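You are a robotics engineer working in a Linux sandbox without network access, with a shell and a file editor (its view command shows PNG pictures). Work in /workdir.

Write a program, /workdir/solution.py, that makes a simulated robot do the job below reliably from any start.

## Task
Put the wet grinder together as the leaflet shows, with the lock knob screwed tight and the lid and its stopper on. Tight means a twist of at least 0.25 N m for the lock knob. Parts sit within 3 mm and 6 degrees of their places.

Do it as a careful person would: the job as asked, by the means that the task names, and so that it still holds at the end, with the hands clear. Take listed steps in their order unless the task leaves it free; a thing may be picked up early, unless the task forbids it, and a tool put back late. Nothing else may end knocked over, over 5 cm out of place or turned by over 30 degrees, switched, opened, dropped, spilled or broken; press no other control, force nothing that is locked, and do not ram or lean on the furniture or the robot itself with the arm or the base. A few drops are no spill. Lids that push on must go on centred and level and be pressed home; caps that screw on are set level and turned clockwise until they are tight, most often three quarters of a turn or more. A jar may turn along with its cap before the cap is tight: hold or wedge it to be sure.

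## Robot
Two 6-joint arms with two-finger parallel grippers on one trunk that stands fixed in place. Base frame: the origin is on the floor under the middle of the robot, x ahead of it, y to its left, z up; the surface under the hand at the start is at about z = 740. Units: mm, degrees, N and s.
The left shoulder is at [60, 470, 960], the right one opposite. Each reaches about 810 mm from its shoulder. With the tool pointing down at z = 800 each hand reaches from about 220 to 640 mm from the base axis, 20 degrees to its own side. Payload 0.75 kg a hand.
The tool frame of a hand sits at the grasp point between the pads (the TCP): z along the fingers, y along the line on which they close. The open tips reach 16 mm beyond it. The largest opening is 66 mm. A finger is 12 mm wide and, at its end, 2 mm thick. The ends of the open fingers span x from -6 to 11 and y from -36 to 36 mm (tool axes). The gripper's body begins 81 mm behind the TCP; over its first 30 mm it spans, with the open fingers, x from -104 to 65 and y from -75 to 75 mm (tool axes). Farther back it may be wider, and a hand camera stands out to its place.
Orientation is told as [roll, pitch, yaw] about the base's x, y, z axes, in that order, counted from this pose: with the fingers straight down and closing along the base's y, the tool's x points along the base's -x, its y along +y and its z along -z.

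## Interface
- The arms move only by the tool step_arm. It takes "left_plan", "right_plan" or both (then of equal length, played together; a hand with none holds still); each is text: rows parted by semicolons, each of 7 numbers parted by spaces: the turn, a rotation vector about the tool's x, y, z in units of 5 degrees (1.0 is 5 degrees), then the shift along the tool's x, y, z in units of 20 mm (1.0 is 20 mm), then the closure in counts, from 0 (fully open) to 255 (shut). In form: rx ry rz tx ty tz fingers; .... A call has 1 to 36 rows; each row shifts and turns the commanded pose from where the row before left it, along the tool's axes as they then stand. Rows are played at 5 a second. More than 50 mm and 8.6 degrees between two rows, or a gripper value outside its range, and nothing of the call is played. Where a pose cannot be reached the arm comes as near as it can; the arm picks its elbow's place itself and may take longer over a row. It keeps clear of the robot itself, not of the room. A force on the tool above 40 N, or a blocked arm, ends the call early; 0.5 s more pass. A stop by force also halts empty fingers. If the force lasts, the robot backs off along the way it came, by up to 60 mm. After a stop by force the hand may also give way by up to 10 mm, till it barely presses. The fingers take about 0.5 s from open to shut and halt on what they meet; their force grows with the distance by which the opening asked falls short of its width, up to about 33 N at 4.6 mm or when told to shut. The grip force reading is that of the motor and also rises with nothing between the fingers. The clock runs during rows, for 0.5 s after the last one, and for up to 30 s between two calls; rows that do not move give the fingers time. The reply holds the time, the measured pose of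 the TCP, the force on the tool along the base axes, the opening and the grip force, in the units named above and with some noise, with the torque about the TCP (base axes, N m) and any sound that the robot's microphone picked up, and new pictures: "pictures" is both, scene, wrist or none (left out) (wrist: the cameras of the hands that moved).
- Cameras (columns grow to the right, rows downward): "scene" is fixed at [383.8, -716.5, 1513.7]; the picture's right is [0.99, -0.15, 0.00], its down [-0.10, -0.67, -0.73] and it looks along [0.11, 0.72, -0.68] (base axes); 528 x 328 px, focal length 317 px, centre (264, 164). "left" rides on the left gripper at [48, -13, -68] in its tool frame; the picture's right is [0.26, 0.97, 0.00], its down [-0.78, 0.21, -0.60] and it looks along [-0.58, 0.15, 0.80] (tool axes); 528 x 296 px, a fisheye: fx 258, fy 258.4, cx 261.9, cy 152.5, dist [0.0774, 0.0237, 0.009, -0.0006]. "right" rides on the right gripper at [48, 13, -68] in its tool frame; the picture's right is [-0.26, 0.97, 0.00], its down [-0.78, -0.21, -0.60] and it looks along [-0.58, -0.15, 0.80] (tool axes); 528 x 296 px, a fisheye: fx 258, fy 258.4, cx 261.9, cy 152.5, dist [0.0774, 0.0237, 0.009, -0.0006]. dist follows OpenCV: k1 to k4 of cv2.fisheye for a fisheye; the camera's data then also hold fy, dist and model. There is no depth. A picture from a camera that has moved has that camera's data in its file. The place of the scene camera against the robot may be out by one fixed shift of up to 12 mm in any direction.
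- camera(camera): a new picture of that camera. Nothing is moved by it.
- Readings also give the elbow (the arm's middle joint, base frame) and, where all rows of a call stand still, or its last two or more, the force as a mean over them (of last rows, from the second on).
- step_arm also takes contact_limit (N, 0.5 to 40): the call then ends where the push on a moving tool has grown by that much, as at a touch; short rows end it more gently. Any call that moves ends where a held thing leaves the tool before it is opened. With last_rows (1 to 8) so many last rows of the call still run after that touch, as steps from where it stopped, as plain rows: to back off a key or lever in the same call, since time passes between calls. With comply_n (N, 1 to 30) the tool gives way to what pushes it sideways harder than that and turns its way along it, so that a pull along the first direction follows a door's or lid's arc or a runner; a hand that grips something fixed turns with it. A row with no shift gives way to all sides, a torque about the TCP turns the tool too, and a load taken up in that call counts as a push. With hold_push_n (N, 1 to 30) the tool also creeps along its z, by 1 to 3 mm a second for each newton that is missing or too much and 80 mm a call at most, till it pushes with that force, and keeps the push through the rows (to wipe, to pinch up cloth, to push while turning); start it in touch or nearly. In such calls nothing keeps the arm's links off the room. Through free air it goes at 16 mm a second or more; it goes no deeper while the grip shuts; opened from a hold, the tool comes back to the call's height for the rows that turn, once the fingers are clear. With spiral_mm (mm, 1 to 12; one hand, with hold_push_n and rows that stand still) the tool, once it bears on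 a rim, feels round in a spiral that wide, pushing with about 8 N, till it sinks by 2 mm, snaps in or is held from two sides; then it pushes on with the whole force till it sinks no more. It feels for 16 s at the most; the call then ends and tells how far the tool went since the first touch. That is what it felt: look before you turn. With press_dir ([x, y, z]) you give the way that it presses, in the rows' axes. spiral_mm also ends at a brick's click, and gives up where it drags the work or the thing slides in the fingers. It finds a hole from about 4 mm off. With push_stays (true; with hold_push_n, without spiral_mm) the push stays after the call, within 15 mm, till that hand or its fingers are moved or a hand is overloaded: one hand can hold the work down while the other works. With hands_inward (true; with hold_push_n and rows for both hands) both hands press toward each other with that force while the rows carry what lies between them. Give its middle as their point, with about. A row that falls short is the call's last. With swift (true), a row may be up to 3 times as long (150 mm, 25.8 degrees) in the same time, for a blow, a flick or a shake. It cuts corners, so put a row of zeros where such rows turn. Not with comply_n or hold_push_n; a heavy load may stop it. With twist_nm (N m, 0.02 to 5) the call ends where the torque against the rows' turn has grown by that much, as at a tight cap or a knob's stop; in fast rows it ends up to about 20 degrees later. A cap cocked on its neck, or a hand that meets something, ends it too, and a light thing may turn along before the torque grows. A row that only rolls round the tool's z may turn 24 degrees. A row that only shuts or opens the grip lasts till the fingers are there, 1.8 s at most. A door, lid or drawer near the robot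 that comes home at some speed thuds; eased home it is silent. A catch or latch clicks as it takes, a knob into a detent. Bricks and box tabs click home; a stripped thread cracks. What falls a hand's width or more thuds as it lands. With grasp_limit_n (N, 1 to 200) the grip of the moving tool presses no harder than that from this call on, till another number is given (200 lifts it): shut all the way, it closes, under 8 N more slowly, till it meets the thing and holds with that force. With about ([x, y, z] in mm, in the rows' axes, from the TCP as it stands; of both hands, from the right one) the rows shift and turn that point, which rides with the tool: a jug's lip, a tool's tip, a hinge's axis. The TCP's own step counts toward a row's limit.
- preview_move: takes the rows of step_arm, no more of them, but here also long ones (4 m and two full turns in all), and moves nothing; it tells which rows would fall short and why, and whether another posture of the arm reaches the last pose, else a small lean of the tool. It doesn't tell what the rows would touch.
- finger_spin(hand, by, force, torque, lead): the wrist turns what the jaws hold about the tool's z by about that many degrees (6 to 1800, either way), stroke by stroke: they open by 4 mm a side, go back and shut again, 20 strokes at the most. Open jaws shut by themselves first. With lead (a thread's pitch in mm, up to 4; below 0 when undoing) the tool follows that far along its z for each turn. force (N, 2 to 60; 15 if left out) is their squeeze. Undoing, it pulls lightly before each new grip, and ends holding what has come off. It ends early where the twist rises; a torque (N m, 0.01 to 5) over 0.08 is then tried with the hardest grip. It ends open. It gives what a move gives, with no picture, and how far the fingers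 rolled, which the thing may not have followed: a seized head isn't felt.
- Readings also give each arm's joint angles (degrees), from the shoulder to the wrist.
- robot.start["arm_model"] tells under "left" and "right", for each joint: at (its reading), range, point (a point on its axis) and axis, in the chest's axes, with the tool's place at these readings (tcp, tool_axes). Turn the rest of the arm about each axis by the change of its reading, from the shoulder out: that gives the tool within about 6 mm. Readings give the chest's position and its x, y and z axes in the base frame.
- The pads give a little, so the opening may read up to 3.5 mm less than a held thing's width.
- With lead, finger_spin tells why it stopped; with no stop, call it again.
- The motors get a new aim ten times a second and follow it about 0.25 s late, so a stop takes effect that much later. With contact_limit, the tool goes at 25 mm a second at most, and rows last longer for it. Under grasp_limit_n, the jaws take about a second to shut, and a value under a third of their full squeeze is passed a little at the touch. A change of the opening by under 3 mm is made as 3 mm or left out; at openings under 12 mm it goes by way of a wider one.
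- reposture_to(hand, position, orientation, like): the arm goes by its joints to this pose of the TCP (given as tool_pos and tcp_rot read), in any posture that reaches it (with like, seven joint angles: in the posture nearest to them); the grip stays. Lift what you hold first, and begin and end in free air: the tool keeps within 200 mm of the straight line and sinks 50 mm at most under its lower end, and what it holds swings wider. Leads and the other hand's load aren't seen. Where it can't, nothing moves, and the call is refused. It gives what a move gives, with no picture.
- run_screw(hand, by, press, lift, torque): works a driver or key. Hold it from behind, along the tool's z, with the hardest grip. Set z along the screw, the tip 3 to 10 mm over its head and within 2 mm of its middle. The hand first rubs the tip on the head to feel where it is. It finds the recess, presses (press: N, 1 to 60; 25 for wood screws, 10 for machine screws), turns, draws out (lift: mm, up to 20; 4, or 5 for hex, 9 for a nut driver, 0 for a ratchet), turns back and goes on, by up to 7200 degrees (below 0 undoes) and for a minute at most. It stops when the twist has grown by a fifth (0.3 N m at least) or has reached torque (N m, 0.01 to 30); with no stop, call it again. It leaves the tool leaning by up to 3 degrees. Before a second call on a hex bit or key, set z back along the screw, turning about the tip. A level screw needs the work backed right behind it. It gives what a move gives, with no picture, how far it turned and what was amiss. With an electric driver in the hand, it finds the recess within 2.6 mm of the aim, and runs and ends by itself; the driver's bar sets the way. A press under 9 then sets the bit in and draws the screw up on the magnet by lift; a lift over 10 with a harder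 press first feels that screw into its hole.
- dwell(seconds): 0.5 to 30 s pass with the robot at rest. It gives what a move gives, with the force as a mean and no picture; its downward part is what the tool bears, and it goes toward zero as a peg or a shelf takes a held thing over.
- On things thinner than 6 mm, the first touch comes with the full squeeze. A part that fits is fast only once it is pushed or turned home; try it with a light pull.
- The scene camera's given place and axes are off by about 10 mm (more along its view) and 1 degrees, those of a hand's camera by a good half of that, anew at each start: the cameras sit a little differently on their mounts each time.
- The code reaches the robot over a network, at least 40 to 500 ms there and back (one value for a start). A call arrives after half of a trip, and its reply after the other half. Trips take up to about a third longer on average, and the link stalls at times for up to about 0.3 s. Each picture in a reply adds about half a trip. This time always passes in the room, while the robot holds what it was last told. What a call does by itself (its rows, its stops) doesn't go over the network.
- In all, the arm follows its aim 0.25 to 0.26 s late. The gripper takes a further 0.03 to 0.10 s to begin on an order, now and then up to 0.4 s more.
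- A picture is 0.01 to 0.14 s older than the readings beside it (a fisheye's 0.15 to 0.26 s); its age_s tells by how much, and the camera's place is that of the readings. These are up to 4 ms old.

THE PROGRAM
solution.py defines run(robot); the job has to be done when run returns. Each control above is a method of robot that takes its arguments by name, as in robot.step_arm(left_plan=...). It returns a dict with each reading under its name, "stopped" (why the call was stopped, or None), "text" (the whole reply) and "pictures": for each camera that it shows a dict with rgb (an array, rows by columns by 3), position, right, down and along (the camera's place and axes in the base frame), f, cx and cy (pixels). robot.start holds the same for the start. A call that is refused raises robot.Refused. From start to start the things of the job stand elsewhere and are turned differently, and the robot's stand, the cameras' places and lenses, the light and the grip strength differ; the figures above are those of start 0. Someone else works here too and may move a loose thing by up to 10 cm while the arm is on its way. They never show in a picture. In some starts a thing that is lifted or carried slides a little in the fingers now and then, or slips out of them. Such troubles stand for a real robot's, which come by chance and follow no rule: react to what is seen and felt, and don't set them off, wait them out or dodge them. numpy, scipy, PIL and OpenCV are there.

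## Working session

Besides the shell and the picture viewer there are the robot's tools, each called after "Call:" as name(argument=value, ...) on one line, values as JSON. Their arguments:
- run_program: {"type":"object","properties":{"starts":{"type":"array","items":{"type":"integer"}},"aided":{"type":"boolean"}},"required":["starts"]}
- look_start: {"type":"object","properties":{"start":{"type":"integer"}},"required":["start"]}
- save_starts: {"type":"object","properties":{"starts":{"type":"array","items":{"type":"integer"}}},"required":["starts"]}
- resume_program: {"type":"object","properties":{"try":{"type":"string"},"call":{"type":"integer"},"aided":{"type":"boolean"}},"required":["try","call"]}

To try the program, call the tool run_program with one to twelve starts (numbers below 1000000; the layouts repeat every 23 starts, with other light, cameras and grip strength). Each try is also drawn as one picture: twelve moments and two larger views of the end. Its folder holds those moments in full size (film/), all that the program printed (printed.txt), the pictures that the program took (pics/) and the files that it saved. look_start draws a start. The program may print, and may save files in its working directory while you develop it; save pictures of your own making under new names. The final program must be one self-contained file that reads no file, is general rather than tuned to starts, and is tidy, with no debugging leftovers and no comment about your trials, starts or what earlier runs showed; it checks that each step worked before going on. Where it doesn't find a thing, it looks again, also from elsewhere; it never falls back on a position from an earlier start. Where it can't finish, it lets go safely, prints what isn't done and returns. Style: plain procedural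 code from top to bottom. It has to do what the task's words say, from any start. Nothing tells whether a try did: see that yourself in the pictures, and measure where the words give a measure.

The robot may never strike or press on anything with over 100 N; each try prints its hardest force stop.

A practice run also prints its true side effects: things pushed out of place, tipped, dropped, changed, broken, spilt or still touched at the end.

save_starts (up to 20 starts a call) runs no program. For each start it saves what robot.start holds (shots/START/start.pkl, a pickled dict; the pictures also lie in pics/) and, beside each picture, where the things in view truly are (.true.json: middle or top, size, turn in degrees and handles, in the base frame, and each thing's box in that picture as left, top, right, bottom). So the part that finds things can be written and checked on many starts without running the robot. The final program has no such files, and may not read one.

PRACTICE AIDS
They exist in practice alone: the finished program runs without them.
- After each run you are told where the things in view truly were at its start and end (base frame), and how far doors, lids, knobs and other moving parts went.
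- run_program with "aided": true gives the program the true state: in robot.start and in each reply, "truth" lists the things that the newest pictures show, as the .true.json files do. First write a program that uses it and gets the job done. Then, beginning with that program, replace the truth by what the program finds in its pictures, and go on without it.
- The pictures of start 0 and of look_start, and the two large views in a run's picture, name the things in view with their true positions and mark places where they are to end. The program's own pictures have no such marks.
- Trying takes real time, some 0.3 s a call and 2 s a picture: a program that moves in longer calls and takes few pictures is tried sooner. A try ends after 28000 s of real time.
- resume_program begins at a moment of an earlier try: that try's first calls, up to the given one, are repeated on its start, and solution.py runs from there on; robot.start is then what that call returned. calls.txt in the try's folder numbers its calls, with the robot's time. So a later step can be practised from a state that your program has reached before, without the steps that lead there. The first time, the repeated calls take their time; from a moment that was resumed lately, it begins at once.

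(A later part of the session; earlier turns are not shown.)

```bash
cd /workdir && ls && wc -l src/*.py && cat src/10_kinematics.py src/20_motion.py
```

```text
build.sh
cal.py
dv.py
errfit.py
geo.py
kba.py
lib0.py
mk.py
pics
runs
sfm.py
shots
solution.py
src
start0
t_cal.py
tmp
tools.py
  183 src/10_kinematics.py
  182 src/20_motion.py
  198 src/25_shapes.py
   64 src/30_camera.py
  138 src/35_calibration.py
  171 src/40_fitting.py
  151 src/45_finding.py
  196 src/50_planning.py
  108 src/55_travel.py
  103 src/60_survey.py
  142 src/65_handling.py
  101 src/70_fitting_parts.py
   37 src/dev.py
 1774 total
"""Assembles the wet grinder with both arms. Units are mm, degrees and N; poses are 4 x 4 matrices."""
from itertools import product
from types import SimpleNamespace

import cv2
import numpy as np
from scipy.sparse.csgraph import dijkstra
from scipy.spatial import ConvexHull
from scipy.spatial.transform import Rotation

cv2.setNumThreads(1)

LEFT, RIGHT = "left", "right"
HANDS = (LEFT, RIGHT)
TABLE = 740.0
MAT = 748.0
UP = np.array([0.0, 0.0, 1.0])

state = SimpleNamespace(robot=None, arms={}, poses={}, held={}, done=[])


class Trouble(Exception):
    """A step did not work out."""


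# ---------------------------------------------------------------- geometry

def norm(v):
    return np.linalg.norm(v, axis=-1)


def unit(v):
    v = np.asarray(v, float)
    return v / (norm(v)[..., None] + 1e-12)


def wrap(angle, period=360.0):
    return (angle + period / 2) % period - period / 2


def frame(position=(0, 0, 0), rotation=np.eye(3)):
    pose = np.eye(4)
    pose[:3, :3], pose[:3, 3] = rotation, position
    return pose


def shift(x=0.0, y=0.0, z=0.0):
    return frame((x, y, z))


def axis_turn(axis, degrees):
    c, s = np.cos(np.radians(degrees)), np.sin(np.radians(degrees))
    i, j = (axis + 1) % 3, (axis + 2) % 3
    pose = np.eye(4)
    pose[i, i], pose[i, j], pose[j, i], pose[j, j] = c, -s, s, c
    return pose


def rx(degrees):
    return axis_turn(0, degrees)


def ry(degrees):
    return axis_turn(1, degrees)


def rz(degrees):
    return axis_turn(2, degrees)


def twist(v):
    """Pose from a shift (mm) and a rotation vector (degrees)."""
    return frame(v[:3], cv2.Rodrigues(np.radians(np.asarray(v[3:6], float)))[0])


def untwist(pose):
    return np.r_[pose[:3, 3], np.degrees(Rotation.from_matrix(pose[:3, :3]).as_rotvec())]


def inv(pose):
    return frame(-pose[:3, :3].T @ pose[:3, 3], pose[:3, :3].T)


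def apply(pose, points):
    return np.asarray(points, float) @ pose[:3, :3].T + pose[:3, 3]


def blend(a, b, share):
    return a @ twist(untwist(inv(a) @ b) * share)


def heading(v):
    return np.degrees(np.arctan2(v[1], v[0]))


def angle(a, b):
    return np.degrees(np.arccos(np.clip(unit(a) @ unit(b), -1, 1)))


def pointing(position, azimuth, lean, spin=0.0):
    """Tool pose that leans from straight down toward an azimuth; spin 0 has the camera underneath."""
    return frame(position) @ rz(azimuth) @ ry(180 - lean) @ rz(spin)


# ---------------------------------------------------------------- arm model

SHOULDER = {LEFT: np.array([60.0, 470.0, 960.0]), RIGHT: np.array([60.0, -470.0, 960.0])}
SENSE = {LEFT: -1.0, RIGHT: 1.0}
UPPER_ARM, FOREARM, HAND_LENGTH = (59.5, 0.0, 300.0), 300.0, 199.7
LOWEST = np.array([-170.0, -95.0, 19.0, -170.0, 10.0, -171.0])
HIGHEST = np.array([170.0, 69.5, 160.0, 170.0, 123.0, 171.0])


def links(hand, q):
    """Frames of the upper arm, the forearm and the tool at the joint angles q."""
    s = SENSE[hand]
    upper = frame(SHOULDER[hand]) @ rz(s * q[0]) @ ry(q[1])
    fore = upper @ frame(UPPER_ARM) @ ry(q[2]) @ rz(s * q[3])
    tool = fore @ shift(z=FOREARM) @ ry(q[4]) @ rz(s * q[5]) @ shift(z=HAND_LENGTH)
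    return upper, fore, tool


def forward(hand, q):
    return links(hand, q)[2]


def inverse(hand, pose, flip=False):
    """Elbow-up joint angles for a tool pose or an array of them; out of reach the arm is stretched toward it."""
    s = SENSE[hand]
    x, y, z = np.moveaxis(pose[..., :3, 3] - pose[..., :3, 2] * HAND_LENGTH - SHOULDER[hand], -1, 0)
    upper, crank = np.hypot(UPPER_ARM[0], UPPER_ARM[2]), np.arctan2(UPPER_ARM[0], UPPER_ARM[2])
    bend = np.arccos(np.clip((x * x + y * y + z * z - upper ** 2 - FOREARM ** 2) / (2 * upper * FOREARM), -1, 1))
    pitch = np.arctan2(np.hypot(x, y), z) - np.arctan2(FOREARM * np.sin(bend), upper + FOREARM * np.cos(bend))
    waist = np.arctan2(y, x)
    cos_w, sin_w, cos_p, sin_p = (f(a)[..., None] for a in (waist, pitch + bend) for f in (np.cos, np.sin))
    ahead = cos_w * pose[..., 0, :3] + sin_w * pose[..., 1, :3]
    mx, my = cos_p * ahead - sin_p * pose[..., 2, :3], cos_w * pose[..., 1, :3] - sin_w * pose[..., 0, :3]
    mz = sin_p * ahead + cos_p * pose[..., 2, :3]
    side = -1 if flip else 1
    roll, spin = np.arctan2(side * my[..., 2], side * mx[..., 2]), np.arctan2(side * mz[..., 1], -side * mz[..., 0])
    return np.degrees(np.stack([s * waist, pitch - crank, bend + crank, s * roll, side * np.arccos(mz[..., 2].clip(-1, 1)), s * spin], -1))


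def slack(q):
    """Degrees left to the nearest joint limit; the stretched elbow and wrist count as limits."""
    return np.minimum(q - LOWEST, HIGHEST - q).min(-1)


def mounting(hand, errors):
    """Where the arm truly stands. errors: six joint offsets, the camera's and the stand's twist."""
    return frame(SHOULDER[hand]) @ twist(errors[12:18]) @ frame(-SHOULDER[hand])


def true_tool(hand, q):
    arm = state.arms[hand]
    return arm.stand @ forward(hand, q + arm.errors[:6]) @ arm.jaws


def true_camera(hand, q, errors=None):
    errors, given = state.arms[hand].errors if errors is None else errors, state.arms[hand].mount
    seat = frame(given[:3, 3] + errors[6:9], twist(errors[6:12])[:3, :3] @ given[:3, :3])
    return mounting(hand, errors) @ forward(hand, q + errors[:6]) @ seat


def lens(hand):
    """The hand camera's pose in the tool frame."""
    return inv(true_tool(hand, LOWEST)) @ true_camera(hand, LOWEST)


def joints_for(hand, pose):
    """Joint readings at which the tool truly has this pose."""
    arm = state.arms[hand]
    return inverse(hand, inv(arm.stand) @ pose @ inv(arm.jaws)) - arm.errors[:6]


def tool_pose(hand):
    return true_tool(hand, state.arms[hand].q)


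def bearing(hand, position):
    return heading(np.asarray(position)[:2] - SHOULDER[hand][:2])


# ---------------------------------------------------------------- motion

OPEN, SHUT = 0, 255
FULL_OPENING = 66.0
FRICTION = np.array([0.33, 0.7, 0.33, 0.22, 0.3, 0.42])
SAG = np.array([0.0, -0.4, 0.0, 0.0, -0.1, 0.0])
COMPLIANCE = np.array([0.076, 0.0143, 0.0215, 0.33, 0.089, 0.33])


def read_pose(reply, hand):
    turn = Rotation.from_euler("xyz", reply[hand + "_tcp_rot"], degrees=True).as_matrix()
    return frame(reply[hand + "_tool_pos"], turn @ np.diag([-1.0, 1.0, -1.0]))


def picture_pose(picture):
    u, _, v = np.linalg.svd(np.array([picture["right"], picture["down"], picture["along"]], float).T)
    return frame(picture["position"], u @ v)


def take_readings(reply):
    for hand, arm in state.arms.items():
        arm.q = inverse(hand, read_pose(reply, hand), reply[hand + "_joint angles"][5] < 0)
        arm.opening = reply[hand + "_opening"]
        arm.force = np.array(reply[hand + "_ft_force"], float)
        arm.torque = np.array(reply[hand + "_wrist_torque"], float)
    return reply


def begin(robot):
    state.robot, state.shapes = robot, make_shapes()
    state.arms, state.poses, state.held, state.lost, state.grips, state.done = {}, {}, {}, {}, {}, []
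    for hand in HANDS:
        mount = inv(read_pose(robot.start, hand)) @ picture_pose(robot.start["pictures"][hand])
        state.arms[hand] = SimpleNamespace(errors=np.zeros(18), stand=np.eye(4), jaws=np.eye(4), mount=mount,
                                           grip=OPEN, tint=np.zeros(2), load=0.0, droop=np.zeros(6))
    take_readings(robot.start)
    for hand in HANDS:
        anchor(hand)


def anchor(hand):
    """Makes the arm's aim known again by sending it to where it is."""
    arm = state.arms[hand]
    arm.droop, arm.sag = droop(hand, arm.q), SAG.copy()
    arm.aim = arm.q + arm.sag + arm.droop
    pose = forward(hand, arm.aim)
    turn = Rotation.from_matrix(pose[:3, :3] @ np.diag([-1.0, 1.0, -1.0])).as_euler("xyz", degrees=True)
    try:
        take_readings(state.robot.reposture_to(hand=hand, position=pose[:3, 3].tolist(), orientation=turn.tolist()))
    except state.robot.Refused:
        arm.aim = arm.q.copy()


def row_text(steps, grips):
    return "; ".join(" ".join("%.5f" % v for v in np.r_[s[3:] / 5, s[:3] / 20]) + " %d" % g
                     for s, g in zip(steps, grips))


def play(paths, **options):
    """Sends the arms' aims along equally long lists of joint angles, one row each."""
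    count = len(next(iter(paths.values())))
    for first in range(0, count, 36):
        plans = {}
        for hand, path in paths.items():
            arm = state.arms[hand]
            poses = [forward(hand, q) for q in [arm.aim] + list(path[first:first + 36])]
            steps = [untwist(inv(a) @ b) for a, b in zip(poses, poses[1:])]
            plans[hand + "_plan"] = row_text(steps, [arm.grip] * len(steps))
            arm.aim = np.array(path[first:first + 36][-1])
        reply = take_readings(state.robot.step_arm(**plans, **options))
        if reply["stopped"]:
            for hand in paths:
                state.arms[hand].aim = state.arms[hand].q.copy()
            break
    return reply


def timed(hand, corners, pace=1.0):
    """Rows along a chain of joint angles, eased in and out, within the limits for one row."""
    dense = [corners[0]]
    for a, b in zip(corners, corners[1:]):
        dense += list(np.linspace(a, b, int(np.abs(b - a).max() / 4) + 2)[1:])
    dense = np.array(dense)
    poses = [forward(hand, q) for q in dense]
    steps = np.array([untwist(inv(a) @ b) for a, b in zip(poses, poses[1:])])
    cost = np.max([norm(steps[:, :3]) / 40, norm(steps[:, 3:]) / 7.5, np.abs(np.diff(dense, axis=0)).max(1) / 8], 0)
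    along = np.r_[0, np.cumsum(cost / pace + 1e-6)]
    count = int(np.ceil(along[-1] + 1.2 * min(1.0, along[-1] / 2)))
    speed = np.minimum(1.0, 0.4 * np.minimum(np.arange(count) + 1, count - np.arange(count)) + 0.1)
    marks = np.cumsum(speed) / speed.sum() * along[-1]
    return list(np.array([np.interp(marks, along, column) for column in dense.T]).T)


def droop(hand, q):
    """How far the load pulls each joint away from its aim."""
    load = state.arms[hand].load
    return load * COMPLIANCE * jacobian(hand, q, (0, 0, 15))[2] if load else np.zeros(6)


def follow(hand, path, learn=0.5, **options):
    """Takes the arm along joint angles, aiming ahead of them by what the load and the joints' friction hold back."""
    arm = state.arms[hand]
    lead, aims = arm.aim - arm.q - arm.sag - arm.droop, []
    for before, q in zip([arm.q] + list(path), path):
        arm.droop = droop(hand, q)
        friction = FRICTION + 0.2 * np.abs(arm.droop)
        lead = np.clip(np.clip(lead, -friction, friction) + 5 * (q - before), -friction, friction)
        aims.append(q + arm.sag + arm.droop + lead)
    moved = np.abs(path[-1] - arm.q) > 0.4
    reply = play({hand: timed_again(hand, aims)}, **options)
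    if not reply["stopped"]:
        arm.sag += learn * np.clip(arm.aim - arm.q - lead - arm.sag - arm.droop, -1, 1) * moved
    return reply


def timed_again(hand, aims):
    """Splits any row that has become too long."""
    rows, last = [], state.arms[hand].aim
    for q in aims:
        step = untwist(inv(forward(hand, last)) @ forward(hand, q))
        count = int(max(norm(step[:3]) / 47, norm(step[3:]) / 8.3)) + 1
        rows += list(np.linspace(last, q, count + 1)[1:])
        last = q
    return rows


def straight(hand, start, goal):
    """Joint angles along the tool's straight way between two poses."""
    step = untwist(inv(start) @ goal)
    count = int(max(norm(step[:3]) / 12, norm(step[3:]) / 5)) + 2
    return [joints_for(hand, blend(start, goal, share)) for share in np.linspace(0, 1, count)]


def glide(hand, goal, pace=0.5, **options):
    return follow(hand, timed(hand, straight(hand, tool_pose(hand), goal), pace), **options)


def jacobian(hand, q, point):
    """Shift of a point that rides with the tool, and the tool's turn, per degree of each joint."""
    pose = true_tool(hand, q)
    moved = [true_tool(hand, q + step) for step in np.eye(6) * 0.01]
    return 100 * np.array([np.r_[apply(m, point) - apply(pose, point), untwist(m @ inv(pose))[3:]] for m in moved]).T


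def settle(hand, goal, point=(0, 0, 0), tolerance=(0.6, 0.6, 1.5), tries=8):
    """Brings a point of the tool to its place, moving as few of the sticking joints as it can."""
    arm = state.arms[hand]
    scale = np.r_[tolerance, 1.2, 1.2, 1.2]
    choices = [np.flatnonzero([n >> j & 1 for j in range(6)]) for n in range(1, 64)]
    for attempt in range(tries + 1):
        pose = tool_pose(hand)
        miss = np.r_[apply(goal, point) - apply(pose, point), untwist(goal @ inv(pose))[3:]] / scale
        if max(norm(miss[:2]), np.abs(miss).max()) < 1 or attempt == tries:
            return miss * scale
        slopes = jacobian(hand, arm.q, point) / scale[:, None]
        best = None
        for joints in choices:
            change = np.linalg.lstsq(slopes[:, joints], miss, rcond=None)[0]
            cost = np.sum((slopes[:, joints] @ change - miss) ** 2) + np.sum((0.06 * slopes[:, joints]) ** 2)
            if best is None or cost < best[0]:
                best = cost, joints, change
        aim = arm.aim.copy()
        for j, change in zip(*best[1:]):
            sign = np.sign(change)
            ahead = arm.q[j] + arm.sag[j] + arm.droop[j] + change + 0.8 * sign * (FRICTION[j] + 0.2 * abs(arm.droop[j]))
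            aim[j] = sign * max(sign * ahead, sign * aim[j] + 0.6 * abs(change))
        play({hand: timed_again(hand, [aim])})


def hold_still(hand, rows=1, **options):
    return play({hand: [state.arms[hand].aim] * rows}, **options)


def set_grip(hand, closure, **options):
    state.arms[hand].grip = int(closure)
    return hold_still(hand, 3, **options)


def closure_for(opening):
    return int(np.clip(round(255 * (1 - opening / FULL_OPENING)), OPEN, SHUT))
```

```bash
cd /workdir && cat src/25_shapes.py src/50_planning.py
```

```text
# ---------------------------------------------------------------- shapes

CELL = 0.5


def distance_map(polygon):
    """Signed distances to a polygon on a grid around it."""
    low = polygon.min(0) - 30
    size = ((polygon.max(0) + 30 - low) / CELL).astype(int)
    mask = np.zeros(size[::-1], np.uint8)
    cv2.fillPoly(mask, [((polygon - low) / CELL * 16).round().astype(np.int32)], 1, shift=4)
    outer, inner = (cv2.distanceTransform(m, cv2.DIST_L2, cv2.DIST_MASK_PRECISE) for m in (1 - mask, mask))
    return low, (CELL * (outer - np.maximum(inner - 1, 0))).astype(np.float16)


def look_up(chart, x, y):
    low, image = chart
    u, v = (x - low[0]) / CELL + 0.5, (y - low[1]) / CELL + 0.5
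    i, j = u.clip(0, image.shape[1] - 1), v.clip(0, image.shape[0] - 1)
    return image[j.astype(int), i.astype(int)] + 0.8 * CELL * np.hypot(u - i, v - j)


def circle(radii, count=48):
    turns = np.arange(count) * 2 * np.pi / count
    return np.c_[np.cos(turns), np.sin(turns)] * np.reshape(radii, (-1, 1))


def rectangle(x0, x1, y0, y1):
    return np.array([(x0, y0), (x1, y0), (x1, y1), (x0, y1)], float)


def sweep(colour, outline, profile, hollow=False):
    """A body along z: an outline (None for a turned body) widened by each (offset, z) of a profile."""
    profile = np.array(profile, float)
    ring = circle(0.3) if outline is None else np.array(outline, float)
    sides = unit(np.roll(ring, -1, 0) - ring) @ [[0, -1], [1, 0]]
    mitre = (sides + np.roll(sides, 1, 0)) / (1 + (sides * np.roll(sides, 1, 0)).sum(1))[:, None]
    offsets = profile[:, 0] - 0.3 if outline is None else profile[:, 0]
    corners = np.array([np.c_[ring + max(offset, -0.2 if offset < -90 else offset) * mitre, np.full(len(ring), z)]
                        for offset, z in zip(offsets, profile[:, 1])])
    slopes = unit(np.roll(profile, -1, 0) - profile) @ [[0, -1], [1, 0]]
    faces = np.array([np.c_[outward * sides, np.full(len(ring), upward)] for outward, upward in slopes])
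    real = (profile[:, 0] > -90)
    edges = np.r_[np.concatenate([corners, np.roll(corners, -1, 1), faces, np.roll(faces, 1, 0)], -1)[real],
                  np.concatenate([corners, np.roll(corners, -1, 0), faces, np.roll(faces, 1, 1)], -1)[real & np.roll(real, -1)]]
    edges = edges.reshape(-1, 4, 3)
    if hollow:
        edges[:, 2:] *= np.where(np.abs(edges[:, 2:, 2:]) > 0.5, 1, -1)
    return SimpleNamespace(colour=colour, edges=edges, hollow=hollow, planes=None, profile=distance_map(profile),
                           outline=None if outline is None else distance_map(ring))


def turned(colour, *profile):
    """A turned body from its (radius, z) corners, going outward, up and back."""
    ends = [] if profile[0][0] != 0 else [(-99, profile[-1][1]), (-99, profile[0][1])]
    return sweep(colour, None, [p for p in profile if p[0] != 0] + ends)


def prism(colour, outline, z0, z1, hollow=False):
    return sweep(colour, outline, [(0, z0), (0, z1), (-99, z1), (-99, z0)], hollow)


def block_corners(sections):
    return np.array([[(x, y, z) for x, y in rectangle(x0, x1, y0, y1)] for z, x0, x1, y0, y1 in sections])


def block(sections, spacing, pose=np.eye(4)):
    """A convex body from its cross-sections (z, x0, x1, y0, y1)."""
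    rings = apply(pose, block_corners(sections))
    planes = np.unique(ConvexHull(rings.reshape(-1, 3)).equations.round(5), axis=0)
    lines = [line for a, b in zip(rings, rings[1:]) for line in zip(a, b)]
    for a, b in zip(rings, rings[1:]):
        for ring in np.linspace(a, b, int(abs(a[0, 2] - b[0, 2]) / spacing) + 2):
            lines += zip(ring, np.roll(ring, -1, 0))
    edges = []
    for a, b in lines:
        heights = planes[:, :3] @ (a + b) / 2 + planes[:, 3]
        touching = planes[heights > heights.max() - 0.01, :3]
        edges.append((a, b, touching[0], touching[-1]))
    return SimpleNamespace(colour="any", edges=edges, hollow=False, planes=planes)


def local_distance(shape, points):
    x, y, z = apply(shape.laid, points).T
    result = np.full(len(x), 999.0)
    for body in shape.bodies:
        if body.planes is not None:
            away = (points @ body.planes[:, :3].T + body.planes[:, 3]).max(1)
        else:
            away = look_up(body.profile, np.hypot(x, y) if body.outline is None else look_up(body.outline, x, y), z)
        result = np.maximum(result, -away) if body.hollow else np.minimum(result, away)
    return result


def make_shape(bodies, spacing, laid=np.eye(4)):
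    """Joins bodies and lists points along their edges, each with its tangent and its two faces' normals."""
    rows, colours = [], []
    for body in bodies:
        for a, b, n, m in body.edges:
            count = int(norm(b - a) / spacing) + 1
            rows += [(a + (b - a) * (k + 0.5) / count, (b - a) / count, n, m) for k in range(count)]
            colours += [body.colour] * count
    rows = np.array(rows) @ laid[:3, :3]
    rows[:, 0] += inv(laid)[:3, 3]
    shape = SimpleNamespace(bodies=bodies, laid=laid)
    outside = local_distance(shape, rows[:, 0] + 1.2 * unit(rows[:, 2] + rows[:, 3])) > 0.1
    shape.points, shape.steps, shape.normals = rows[outside, 0], rows[outside, 1], rows[outside, 2:]
    shape.colours = np.array(colours)[outside]
    shape.sharp = (shape.normals[:, 0] * shape.normals[:, 1]).sum(1) < 0.75
    shape.middle = (shape.points.min(0) + shape.points.max(0)) / 2
    shape.radius = norm(shape.points - shape.middle).max()
    farthest_first = shape.points[np.argsort(-norm(shape.points - shape.middle))]
    shape.skin = farthest_first[np.unique((farthest_first / (1.8 * spacing)).round(), axis=0, return_index=True)[1]]
    return shape


FINGER = ((16, -2, 8.5, 0, 1.5), (-45, -19, 24, 0, 24), (-75, -28, 24, 0, 28))
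FINGER_OUTLINE = ((16, -1.7, 8.4, 0, 0.1), (-36, -11.8, 20.7, -0.3, 17.8))
PALM = (((-75, -30, 8, -77, 77), (-97, -30, 8, -77, 77)), ((-97, -40, 25, -40, 40), (-215, -40, 40, -40, 40)),
        ((-95, -120, -30, -30, 30), (-137, -120, -30, -30, 30)), ((-66, 30, 65, -32, 32), (-100, 8, 65, -32, 32)))


def make_shapes():
    """The robot's hand and the grinder's parts. A part's origin is under its middle; a roller's is its stone's middle."""
    turns = np.arange(48) * np.pi / 24
    squircle = circle(100 / (np.abs(np.cos(turns)) ** 5 + np.abs(np.sin(turns)) ** 5) ** 0.2)
    channel = np.array([(16.3, -16.3), (16.3, -14.2), (31.5, -14.2), (31.5, -8.2), (27.5, -8.2), (27.5, -12.1), (16.3, -12.1),
                        (16.3, 12.1), (27.5, 12.1), (27.5, 8.2), (31.5, 8.2), (31.5, 14.2), (16.3, 14.2)])
    quarters = [rz(-90 * k)[:2, :2] for k in range(4)]
    lips = [prism("cream", rectangle(27.5, 31.5, *ys) @ turn, 0, 58.7) for turn in quarters for ys in ((-12, -6), (6, 12))]
    blade = [(7.6, 22), (16, 22), (16, 0), (72, 0), (78, 6), (78, 68), (72, 74), (7.6, 74)]
    shapes = {
        "finger": make_shape([block(FINGER, 6)], 4),
        "jaws": make_shape([block(FINGER_OUTLINE, 99, pose) for pose in finger_poses(np.eye(4), FULL_OPENING)], 1),
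        "palm": make_shape([block(sections, 16) for sections in PALM], 10),
        "forearm": make_shape([block(((-30, -45, 45, -45, 45), (FOREARM + 20, -40, 40, -40, 40)), 40)], 25),
        "board": make_shape([prism("mat", rectangle(-135, 135, -165, 165), 0, 8)], 12),
        "mat": make_shape([prism("mat", rectangle(-233, 233, -125, 125), 0, 8)], 12),
        "leaflet": make_shape([block(((0, 0, 300, -210, 210), (260, 149, 151, -210, 210)), 300)], 15),
        "base": make_shape([sweep("red", squircle, [(21, 8), (23.3, 13), (21.5, 108), (12, 126.5), (2, 130.5), (-99, 130.5), (-99, 8)]),
                            prism("clear", 1.14 * squircle, 0, 9), turned("any", (0, 130), (78, 130), (78, 138), (0, 138))], 8),
        "post": make_shape([turned("any", (0, 138), (7.4, 138), (7.4, 212.5), (3.8, 213), (3.8, 269), (0, 269)),
                            prism("any", rectangle(-6.25, 6.25, -4, 4), 211, 228.3)], 2),
        "drum": make_shape([turned("any", (8.5, 0), (104, 0), (104, 90), (107, 94), (106, 95.5), (102.5, 95.5), (102, 17.3), (94, 17.4),
                                   (13, 17.3), (13, 74.5), (8.5, 74.5))], 6),
        "holder": make_shape([prism("cream", np.concatenate([channel @ turn for turn in quarters]), 0, 62)] + lips
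                             + [prism("any", rectangle(-6.8, 6.8, -4.5, 4.5), 45, 62.01, hollow=True)], 3),
        "roller": make_shape([turned("stone", (0, -25), (31, -25), (33.7, -22), (33.7, 22), (31, 25), (0, 25)),
                              turned("any", (0, 24), (5, 24), (5, 34.5), (8.6, 34.5), (8.6, 41.3), (0, 41.3)),
                              turned("cream", (0, -26.5), (11, -26.5), (11, -24), (0, -24))], 3, ry(-90)),
        "wiper": make_shape([prism("teal", blade, -2.5, 2.5), prism("teal", rectangle(0, 7.6, 22, 74), -8.7, 8.7)], 3, rx(-90)),
        "plate": make_shape([turned("cream", (4.3, 0), (30.8, 0), (30.8, 4), (14, 5.5), (14, 16), (4.3, 16))], 3),
        "ring": make_shape([turned("orange", (4.3, 0), (11.9, 0), (11.9, 12), (4.3, 12))], 2),
        "knob": make_shape([prism("black", circle(18.5 + 1.05 * np.cos(6 * turns) + 0.15 * np.cos(12 * turns)), 9.5, 22.3),
                            turned("black", (4, 0), (10, 0), (10, 11), (4, 11)), turned("black", (0, 21), (17, 21), (17, 24), (0, 24))], 2),
        "lid": make_shape([turned("red", (102, 0), (108, 0), (108, 10), (102, 10)),
                           turned("clear", (0, 5), (102, 5), (103, 50), (90, 60), (23, 70), (0, 70)),
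                           turned("red", (19.5, 69.5), (24.2, 69.5), (24.2, 88), (19.5, 88))], 6),
        "stopper": make_shape([turned("red", (0, 0), (18, 0), (19, 11), (24, 11), (24, 13.5), (9, 15), (9, 29), (0, 29))], 3),
    }
    shapes["jaws"].sharp[:] = False
    return shapes


def kind_of(name):
    return name.split()[0]


def shape_of(name):
    return state.shapes[kind_of(name)]


MIRROR = np.diag([1.0, -1.0, 1.0, 1.0])


def finger_poses(tool, opening):
    return [tool @ side @ shift(y=opening / 2) for side in (np.eye(4), MIRROR)]


def arm_things(hand, q, opening):
    """The forearm, the palm and the two fingers as (shape, pose)."""
    arm = state.arms[hand]
    fore, tool = (arm.stand @ link for link in links(hand, q + arm.errors[:6])[1:])
    tool = tool @ arm.jaws
    return ([(state.shapes["forearm"], fore), (state.shapes["palm"], tool)]
            + [(state.shapes["finger"], pose) for pose in finger_poses(tool, opening)])


def distance(things, points, reach=30.0):
    """Distance from each point to the nearest of the (shape, pose) things; beyond reach it is only a bound."""
    result = np.full(len(points), reach)
    for shape, pose in things:
        near = np.flatnonzero(norm(points - apply(pose, shape.middle)) < shape.radius + reach)
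        if len(near):
            result[near] = np.minimum(result[near], local_distance(shape, apply(inv(pose), points[near])))
    return result


# ---------------------------------------------------------------- planning

ALL_ROUND = range(0, 360, 20)
GRIPS = {  # point pinched, directions of lean, width, lowest height for the fingertips, angles of lean, cost
    "post": [((0, 0, 156), (-20, 0, 20), 15, 146, (30, 40, 50, 60), 0)],
    "drum": [((0, 0, 58), ALL_ROUND, 26, 30, range(-10, 31, 10), 0)],
    "lid": [((0, 0, 80), ALL_ROUND, 48.4, 72.5, range(-10, 41, 10), 0)],
    "stopper": [((0, 0, 23), ALL_ROUND, 18, 16.5, range(-30, 51, 10), 0)],
    "plate": [((0, 0, 11.5), ALL_ROUND, 28, 6.7, range(-30, 51, 10), 0)],
    "ring": [((0, 0, 7), ALL_ROUND, 23.8, 1.7, range(-40, 61, 10), 0)],
    "knob": [((0, 0, 16), range(0, 360, 60), 35.2, 8, range(-50, 61, 10), 0),
             ((0, 0, 16), range(30, 360, 60), 39.3, 8, range(-50, 61, 10), 2)],
    "holder": [(apply(rz(turn), (27, 0, 56)), (turn, turn + 180), 28.4, 30, range(-40, 51, 10), 0) for turn in range(0, 360, 90)],
    "roller": [((0, 0, 23), (90, 270), 50, 14, range(-40, 41, 10), 0)],
    "wiper": [((u, 0, z), (0, 180), 5, 0, range(-90, 91, 15), cost) for u, z, cost in ((30, 62, 0), (42, 62, 0.5), (65, 60, 1), (66, 42, 1))],
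}
ROUND = ("drum", "lid", "stopper", "plate", "ring")
HOVER = 50.0

# Where each part belongs on the base, and how far above that it is clear of what it goes onto.
SEATS = {
    "drum": ([shift(z=138)], 131), "holder": ([shift(z=167)], 102),
    "roller": ([rz(turn) @ shift(-60, 0, 189) for turn in (0, 180)], 49),
    "wiper": ([rz(turn) @ shift(18.1, 0, 156) for turn in (90, 270)], 51),
    "plate": ([shift(z=229)], 40), "ring": ([shift(z=245)], 24), "knob": ([shift(z=257)], 12),
    "lid": ([shift(z=230)], 52), "stopper": ([shift(z=307)], 11),
}


def other(hand):
    return RIGHT if hand == LEFT else LEFT


def standing(without=()):
    return [(shape_of(name), pose) for name, pose in state.poses.items() if name not in without]


def carried(hand, q):
    """The arm's bodies and the part that it holds."""
    things = arm_things(hand, q, state.arms[hand].opening)
    if hand in state.held:
        name, grasp = state.held[hand]
        things.append((shape_of(name), true_tool(hand, q) @ grasp))
    return things


def obstacles(hand):
    """What the arm must keep clear of: the things on the table, the other arm and what that holds."""
    return standing() + carried(other(hand), state.arms[other(hand)].q)


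def gap(moving, things, reach=30.0):
    """The least distance between the moving (shape, pose) bodies and the things or the table."""
    points = np.concatenate([apply(pose, shape.skin) for shape, pose in moving])
    low, high = points.min(0), points.max(0)
    middles = [apply(pose, shape.middle) for shape, pose in things]
    near = [thing for thing, middle in zip(things, middles) if norm(middle - middle.clip(low, high)) < thing[0].radius + reach]
    return min(distance(near, points, reach).min(), low[2] - TABLE)


def hand_things(tool, opening):
    return [(state.shapes["palm"], tool)] + [(state.shapes["finger"], pose) for pose in finger_poses(tool, opening)]


def grips_of(name):
    """The ways to hold a part: the tool's pose in the part's frame before and after closing, the width, and a cost."""
    kind = kind_of(name)
    if kind not in state.grips:
        state.grips[kind] = []
        for point, azimuths, width, lowest, leans, cost in GRIPS[kind]:
            for azimuth, lean, skew in product(azimuths, leans, (0, -15, 15) if kind == "holder" else (0,)):
                beyond = (point[2] - lowest - 5.2 * abs(np.sin(np.radians(lean)))) / max(np.cos(np.radians(lean)), 0.1)
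                tool, closed = (pointing(point, azimuth + turn, lean) @ shift(-3.2, 0, min(beyond, 5 if skew else 10) - 16) for turn in (skew, 0))
                skin = np.concatenate([apply(pose, shape.skin) for shape, pose in hand_things(tool, width + 6 + abs(skew) / 3)])
                if local_distance(shape_of(name), skin).min() > 0.5:
                    extra = (lean / (90 if kind in ("wiper", "post") else 30)) ** 2 + abs(skew) / 2
                    state.grips[kind].append(SimpleNamespace(tool=tool, closed=closed, width=width, cost=cost + extra))
    return state.grips[kind]


def strain(hand, tools):
    """How awkward each tool pose is for the arm; infinite where it cannot be reached."""
    q = joints_for(hand, tools)
    cost = (np.maximum(0, 50 - q[..., 2]) / 18) ** 2 + (q[..., 3] / 60) ** 2 + ((q[..., 4] - 70) / 70) ** 2 + (q[..., 5] / 140) ** 4
    return np.where(slack(q) > 1, cost + np.maximum(0, 1.5 - slack(q) / 5) ** 2, np.inf)


def raised(poses, height):
    return poses + (shift(z=height) - np.eye(4))


def grip_costs(hand, name, poses, rise):
    """Cost of each grip at each pose of a part, if the arm can also raise it from there."""
    grips = grips_of(name)
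    tools = np.array(poses)[:, None] @ np.array([grip.tool for grip in grips])
    low, high = strain(hand, tools), strain(hand, raised(tools, rise))
    return np.where(np.abs(joints_for(hand, tools) - joints_for(hand, raised(tools, rise))).max(-1) < 60,
                    (low + high) / 2 + [grip.cost for grip in grips], np.inf)


def crowding(hand, tool, width, things, rise):
    """Cost for coming close to things on the way down to a tool pose, and the opening to come with."""
    for spare, cost in ((24, 0), (14, 0.7), (8, 2)):
        opening = min(width + spare, FULL_OPENING)
        bodies = [arm_things(hand, joints_for(hand, raised(tool, z)), opening) for z in (0, 0.4 * rise, rise)]
        body = min(gap(arm[:2], things, 20) for arm in bodies)
        if body < 6:
            break
        tips = gap(bodies[0][2:], things, 6)
        higher = min(gap([(shape, raised(pose, z)) for shape, pose in bodies[0][2:]], things, 6) for z in (5, 0.4 * rise, rise))
        if tips > 0.5 and higher > 2.5:
            return cost + ((20 - body) / 8) ** 2 + ((6 - higher) / 2.5) ** 2, opening
    return np.inf, FULL_OPENING


def twins_of(name, pose):
    """Poses in which a part is the same as in this one."""
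    kind = kind_of(name)
    turns = ALL_ROUND if kind in ROUND else {"knob": range(0, 360, 60), "holder": (0, 180)}.get(kind, (0,))
    return [pose @ rx(turn) for turn in (-12, 0, 12)] if kind == "roller" else [pose @ rz(turn) for turn in turns]


def plan_carry(hand, name, start, goals, rise, tries=60):
    """The best grip for taking a part from start to one of the goals, with its cost, or None."""
    things, grips = standing([name]), grips_of(name)
    costs = grip_costs(hand, name, [start], HOVER) + grip_costs(hand, name, goals, rise)
    best, known = None, {}
    for k, g in zip(*np.unravel_index(np.argsort(costs, None), costs.shape)):
        if not costs[k, g] < (best.cost if best else np.inf) or tries <= 0:
            break
        if g not in known:
            known[g], tries = crowding(hand, start @ grips[g].tool, grips[g].width, things, HOVER), tries - 1
        if costs[k, g] + known[g][0] < (best.cost if best else np.inf):
            at_goal, tries = crowding(hand, goals[k] @ grips[g].tool, grips[g].width, things, rise), tries - 1
            cost = costs[k, g] + known[g][0] + at_goal[0]
            if cost < (best.cost if best else np.inf):
                best = SimpleNamespace(cost=cost, grip=grips[g], goal=goals[k], opening=known[g][1], release=at_goal[1])
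    return best


def free_spots(name):
    """Level, free places on the table between the arms, the handiest first."""
    shape, things = shape_of(name), standing((name, "board", "mat"))
    foot = {"roller": 38, "holder": 40, "plate": 36, "stopper": 26}.get(kind_of(name), 19)
    spots = []
    for x in np.arange(state.table_edge + foot + 12, 520, 12):
        for y in np.arange(-200, 200, 12):
            heights = support(np.c_[circle(foot, 16) + (x, y), np.zeros(16)])
            room = distance(things, np.array([[x, y, heights[0] + z] for z in (10, 40, 70)]), 150).min() - shape.radius
            far = [norm((x, y) - SHOULDER[hand][:2]) for hand in HANDS]
            if np.ptp(heights) == 0 and room > 10 and max(far) < 690:
                spots.append(((np.maximum(0, np.array(far) - 520) ** 2).sum() / 60 ** 2 + (max(0, 70 - room) / 30) ** 2, x, y))
    chosen = []
    for _, x, y in sorted(spots):
        if all(np.hypot(x - u, y - v) > 22 for u, v in chosen):
            chosen.append((x, y))
    return chosen


def plan_relay(name, goals, rise):
    """A place where the right hand can put a part down and the left hand can take it on to a goal."""
    turns = {"roller": range(0, 360, 20), "holder": range(0, 180, 15), "knob": (0, 20, 40)}.get(kind_of(name), (0,))
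    start = state.poses[name]
    onward, fetch = grip_costs(LEFT, name, goals, rise).min(0), grip_costs(RIGHT, name, [start], HOVER)
    places = [set_down(name, shift(x, y) @ rz(turn)) for x, y in free_spots(name)[:14] for turn in turns]
    bounds = [(onward + grip_costs(LEFT, name, [place], HOVER)).min() + (fetch + grip_costs(RIGHT, name, twins_of(name, place), HOVER)).min()
              for place in places]
    best, tried = None, 0
    for k in np.argsort(bounds):
        if not bounds[k] < (best.total - 1 if best else np.inf) or (best and tried > 12):
            break
        tried += 1
        second = plan_carry(LEFT, name, places[k], goals, rise, 14)
        first = second and plan_carry(RIGHT, name, start, twins_of(name, places[k]), HOVER, 30)
        if first and first.cost + second.cost < (best.total if best else np.inf):
            best, first.total = first, first.cost + second.cost
            best.second = second
    return best


def plan_drag():
    """How far to draw the base toward the left arm, which cannot reach over the post from above where it stands."""
    base, shape = state.poses["base"], shape_of("base")
    outline = apply(base, np.r_[shape.skin, shape.skin[shape.skin[:, 2] < 14] * (1, 1, 0.3)])
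    things = standing(("base", "post"))
    free, choices = distance(things, outline).min(), []
    for slant in range(-40, 21, 5):
        for length in range(0, 240, 6):
            step = -length * line_of_sight(bearing(LEFT, base[:3, 3]) - slant, 0)
            if distance(things, outline + step).min() < min(9, free - 0.5) or base[0, 3] + step[0] < state.table_edge + 140:
                break
            far = norm((base[:3, 3] + step - SHOULDER[LEFT])[:2])
            choices.append(((max(0, far - 490) / 15) ** 2 + (slant / 20) ** 2 + length / 40, step))
    return min(choices, key=lambda choice: choice[0], default=(0, np.zeros(3)))[1]
```

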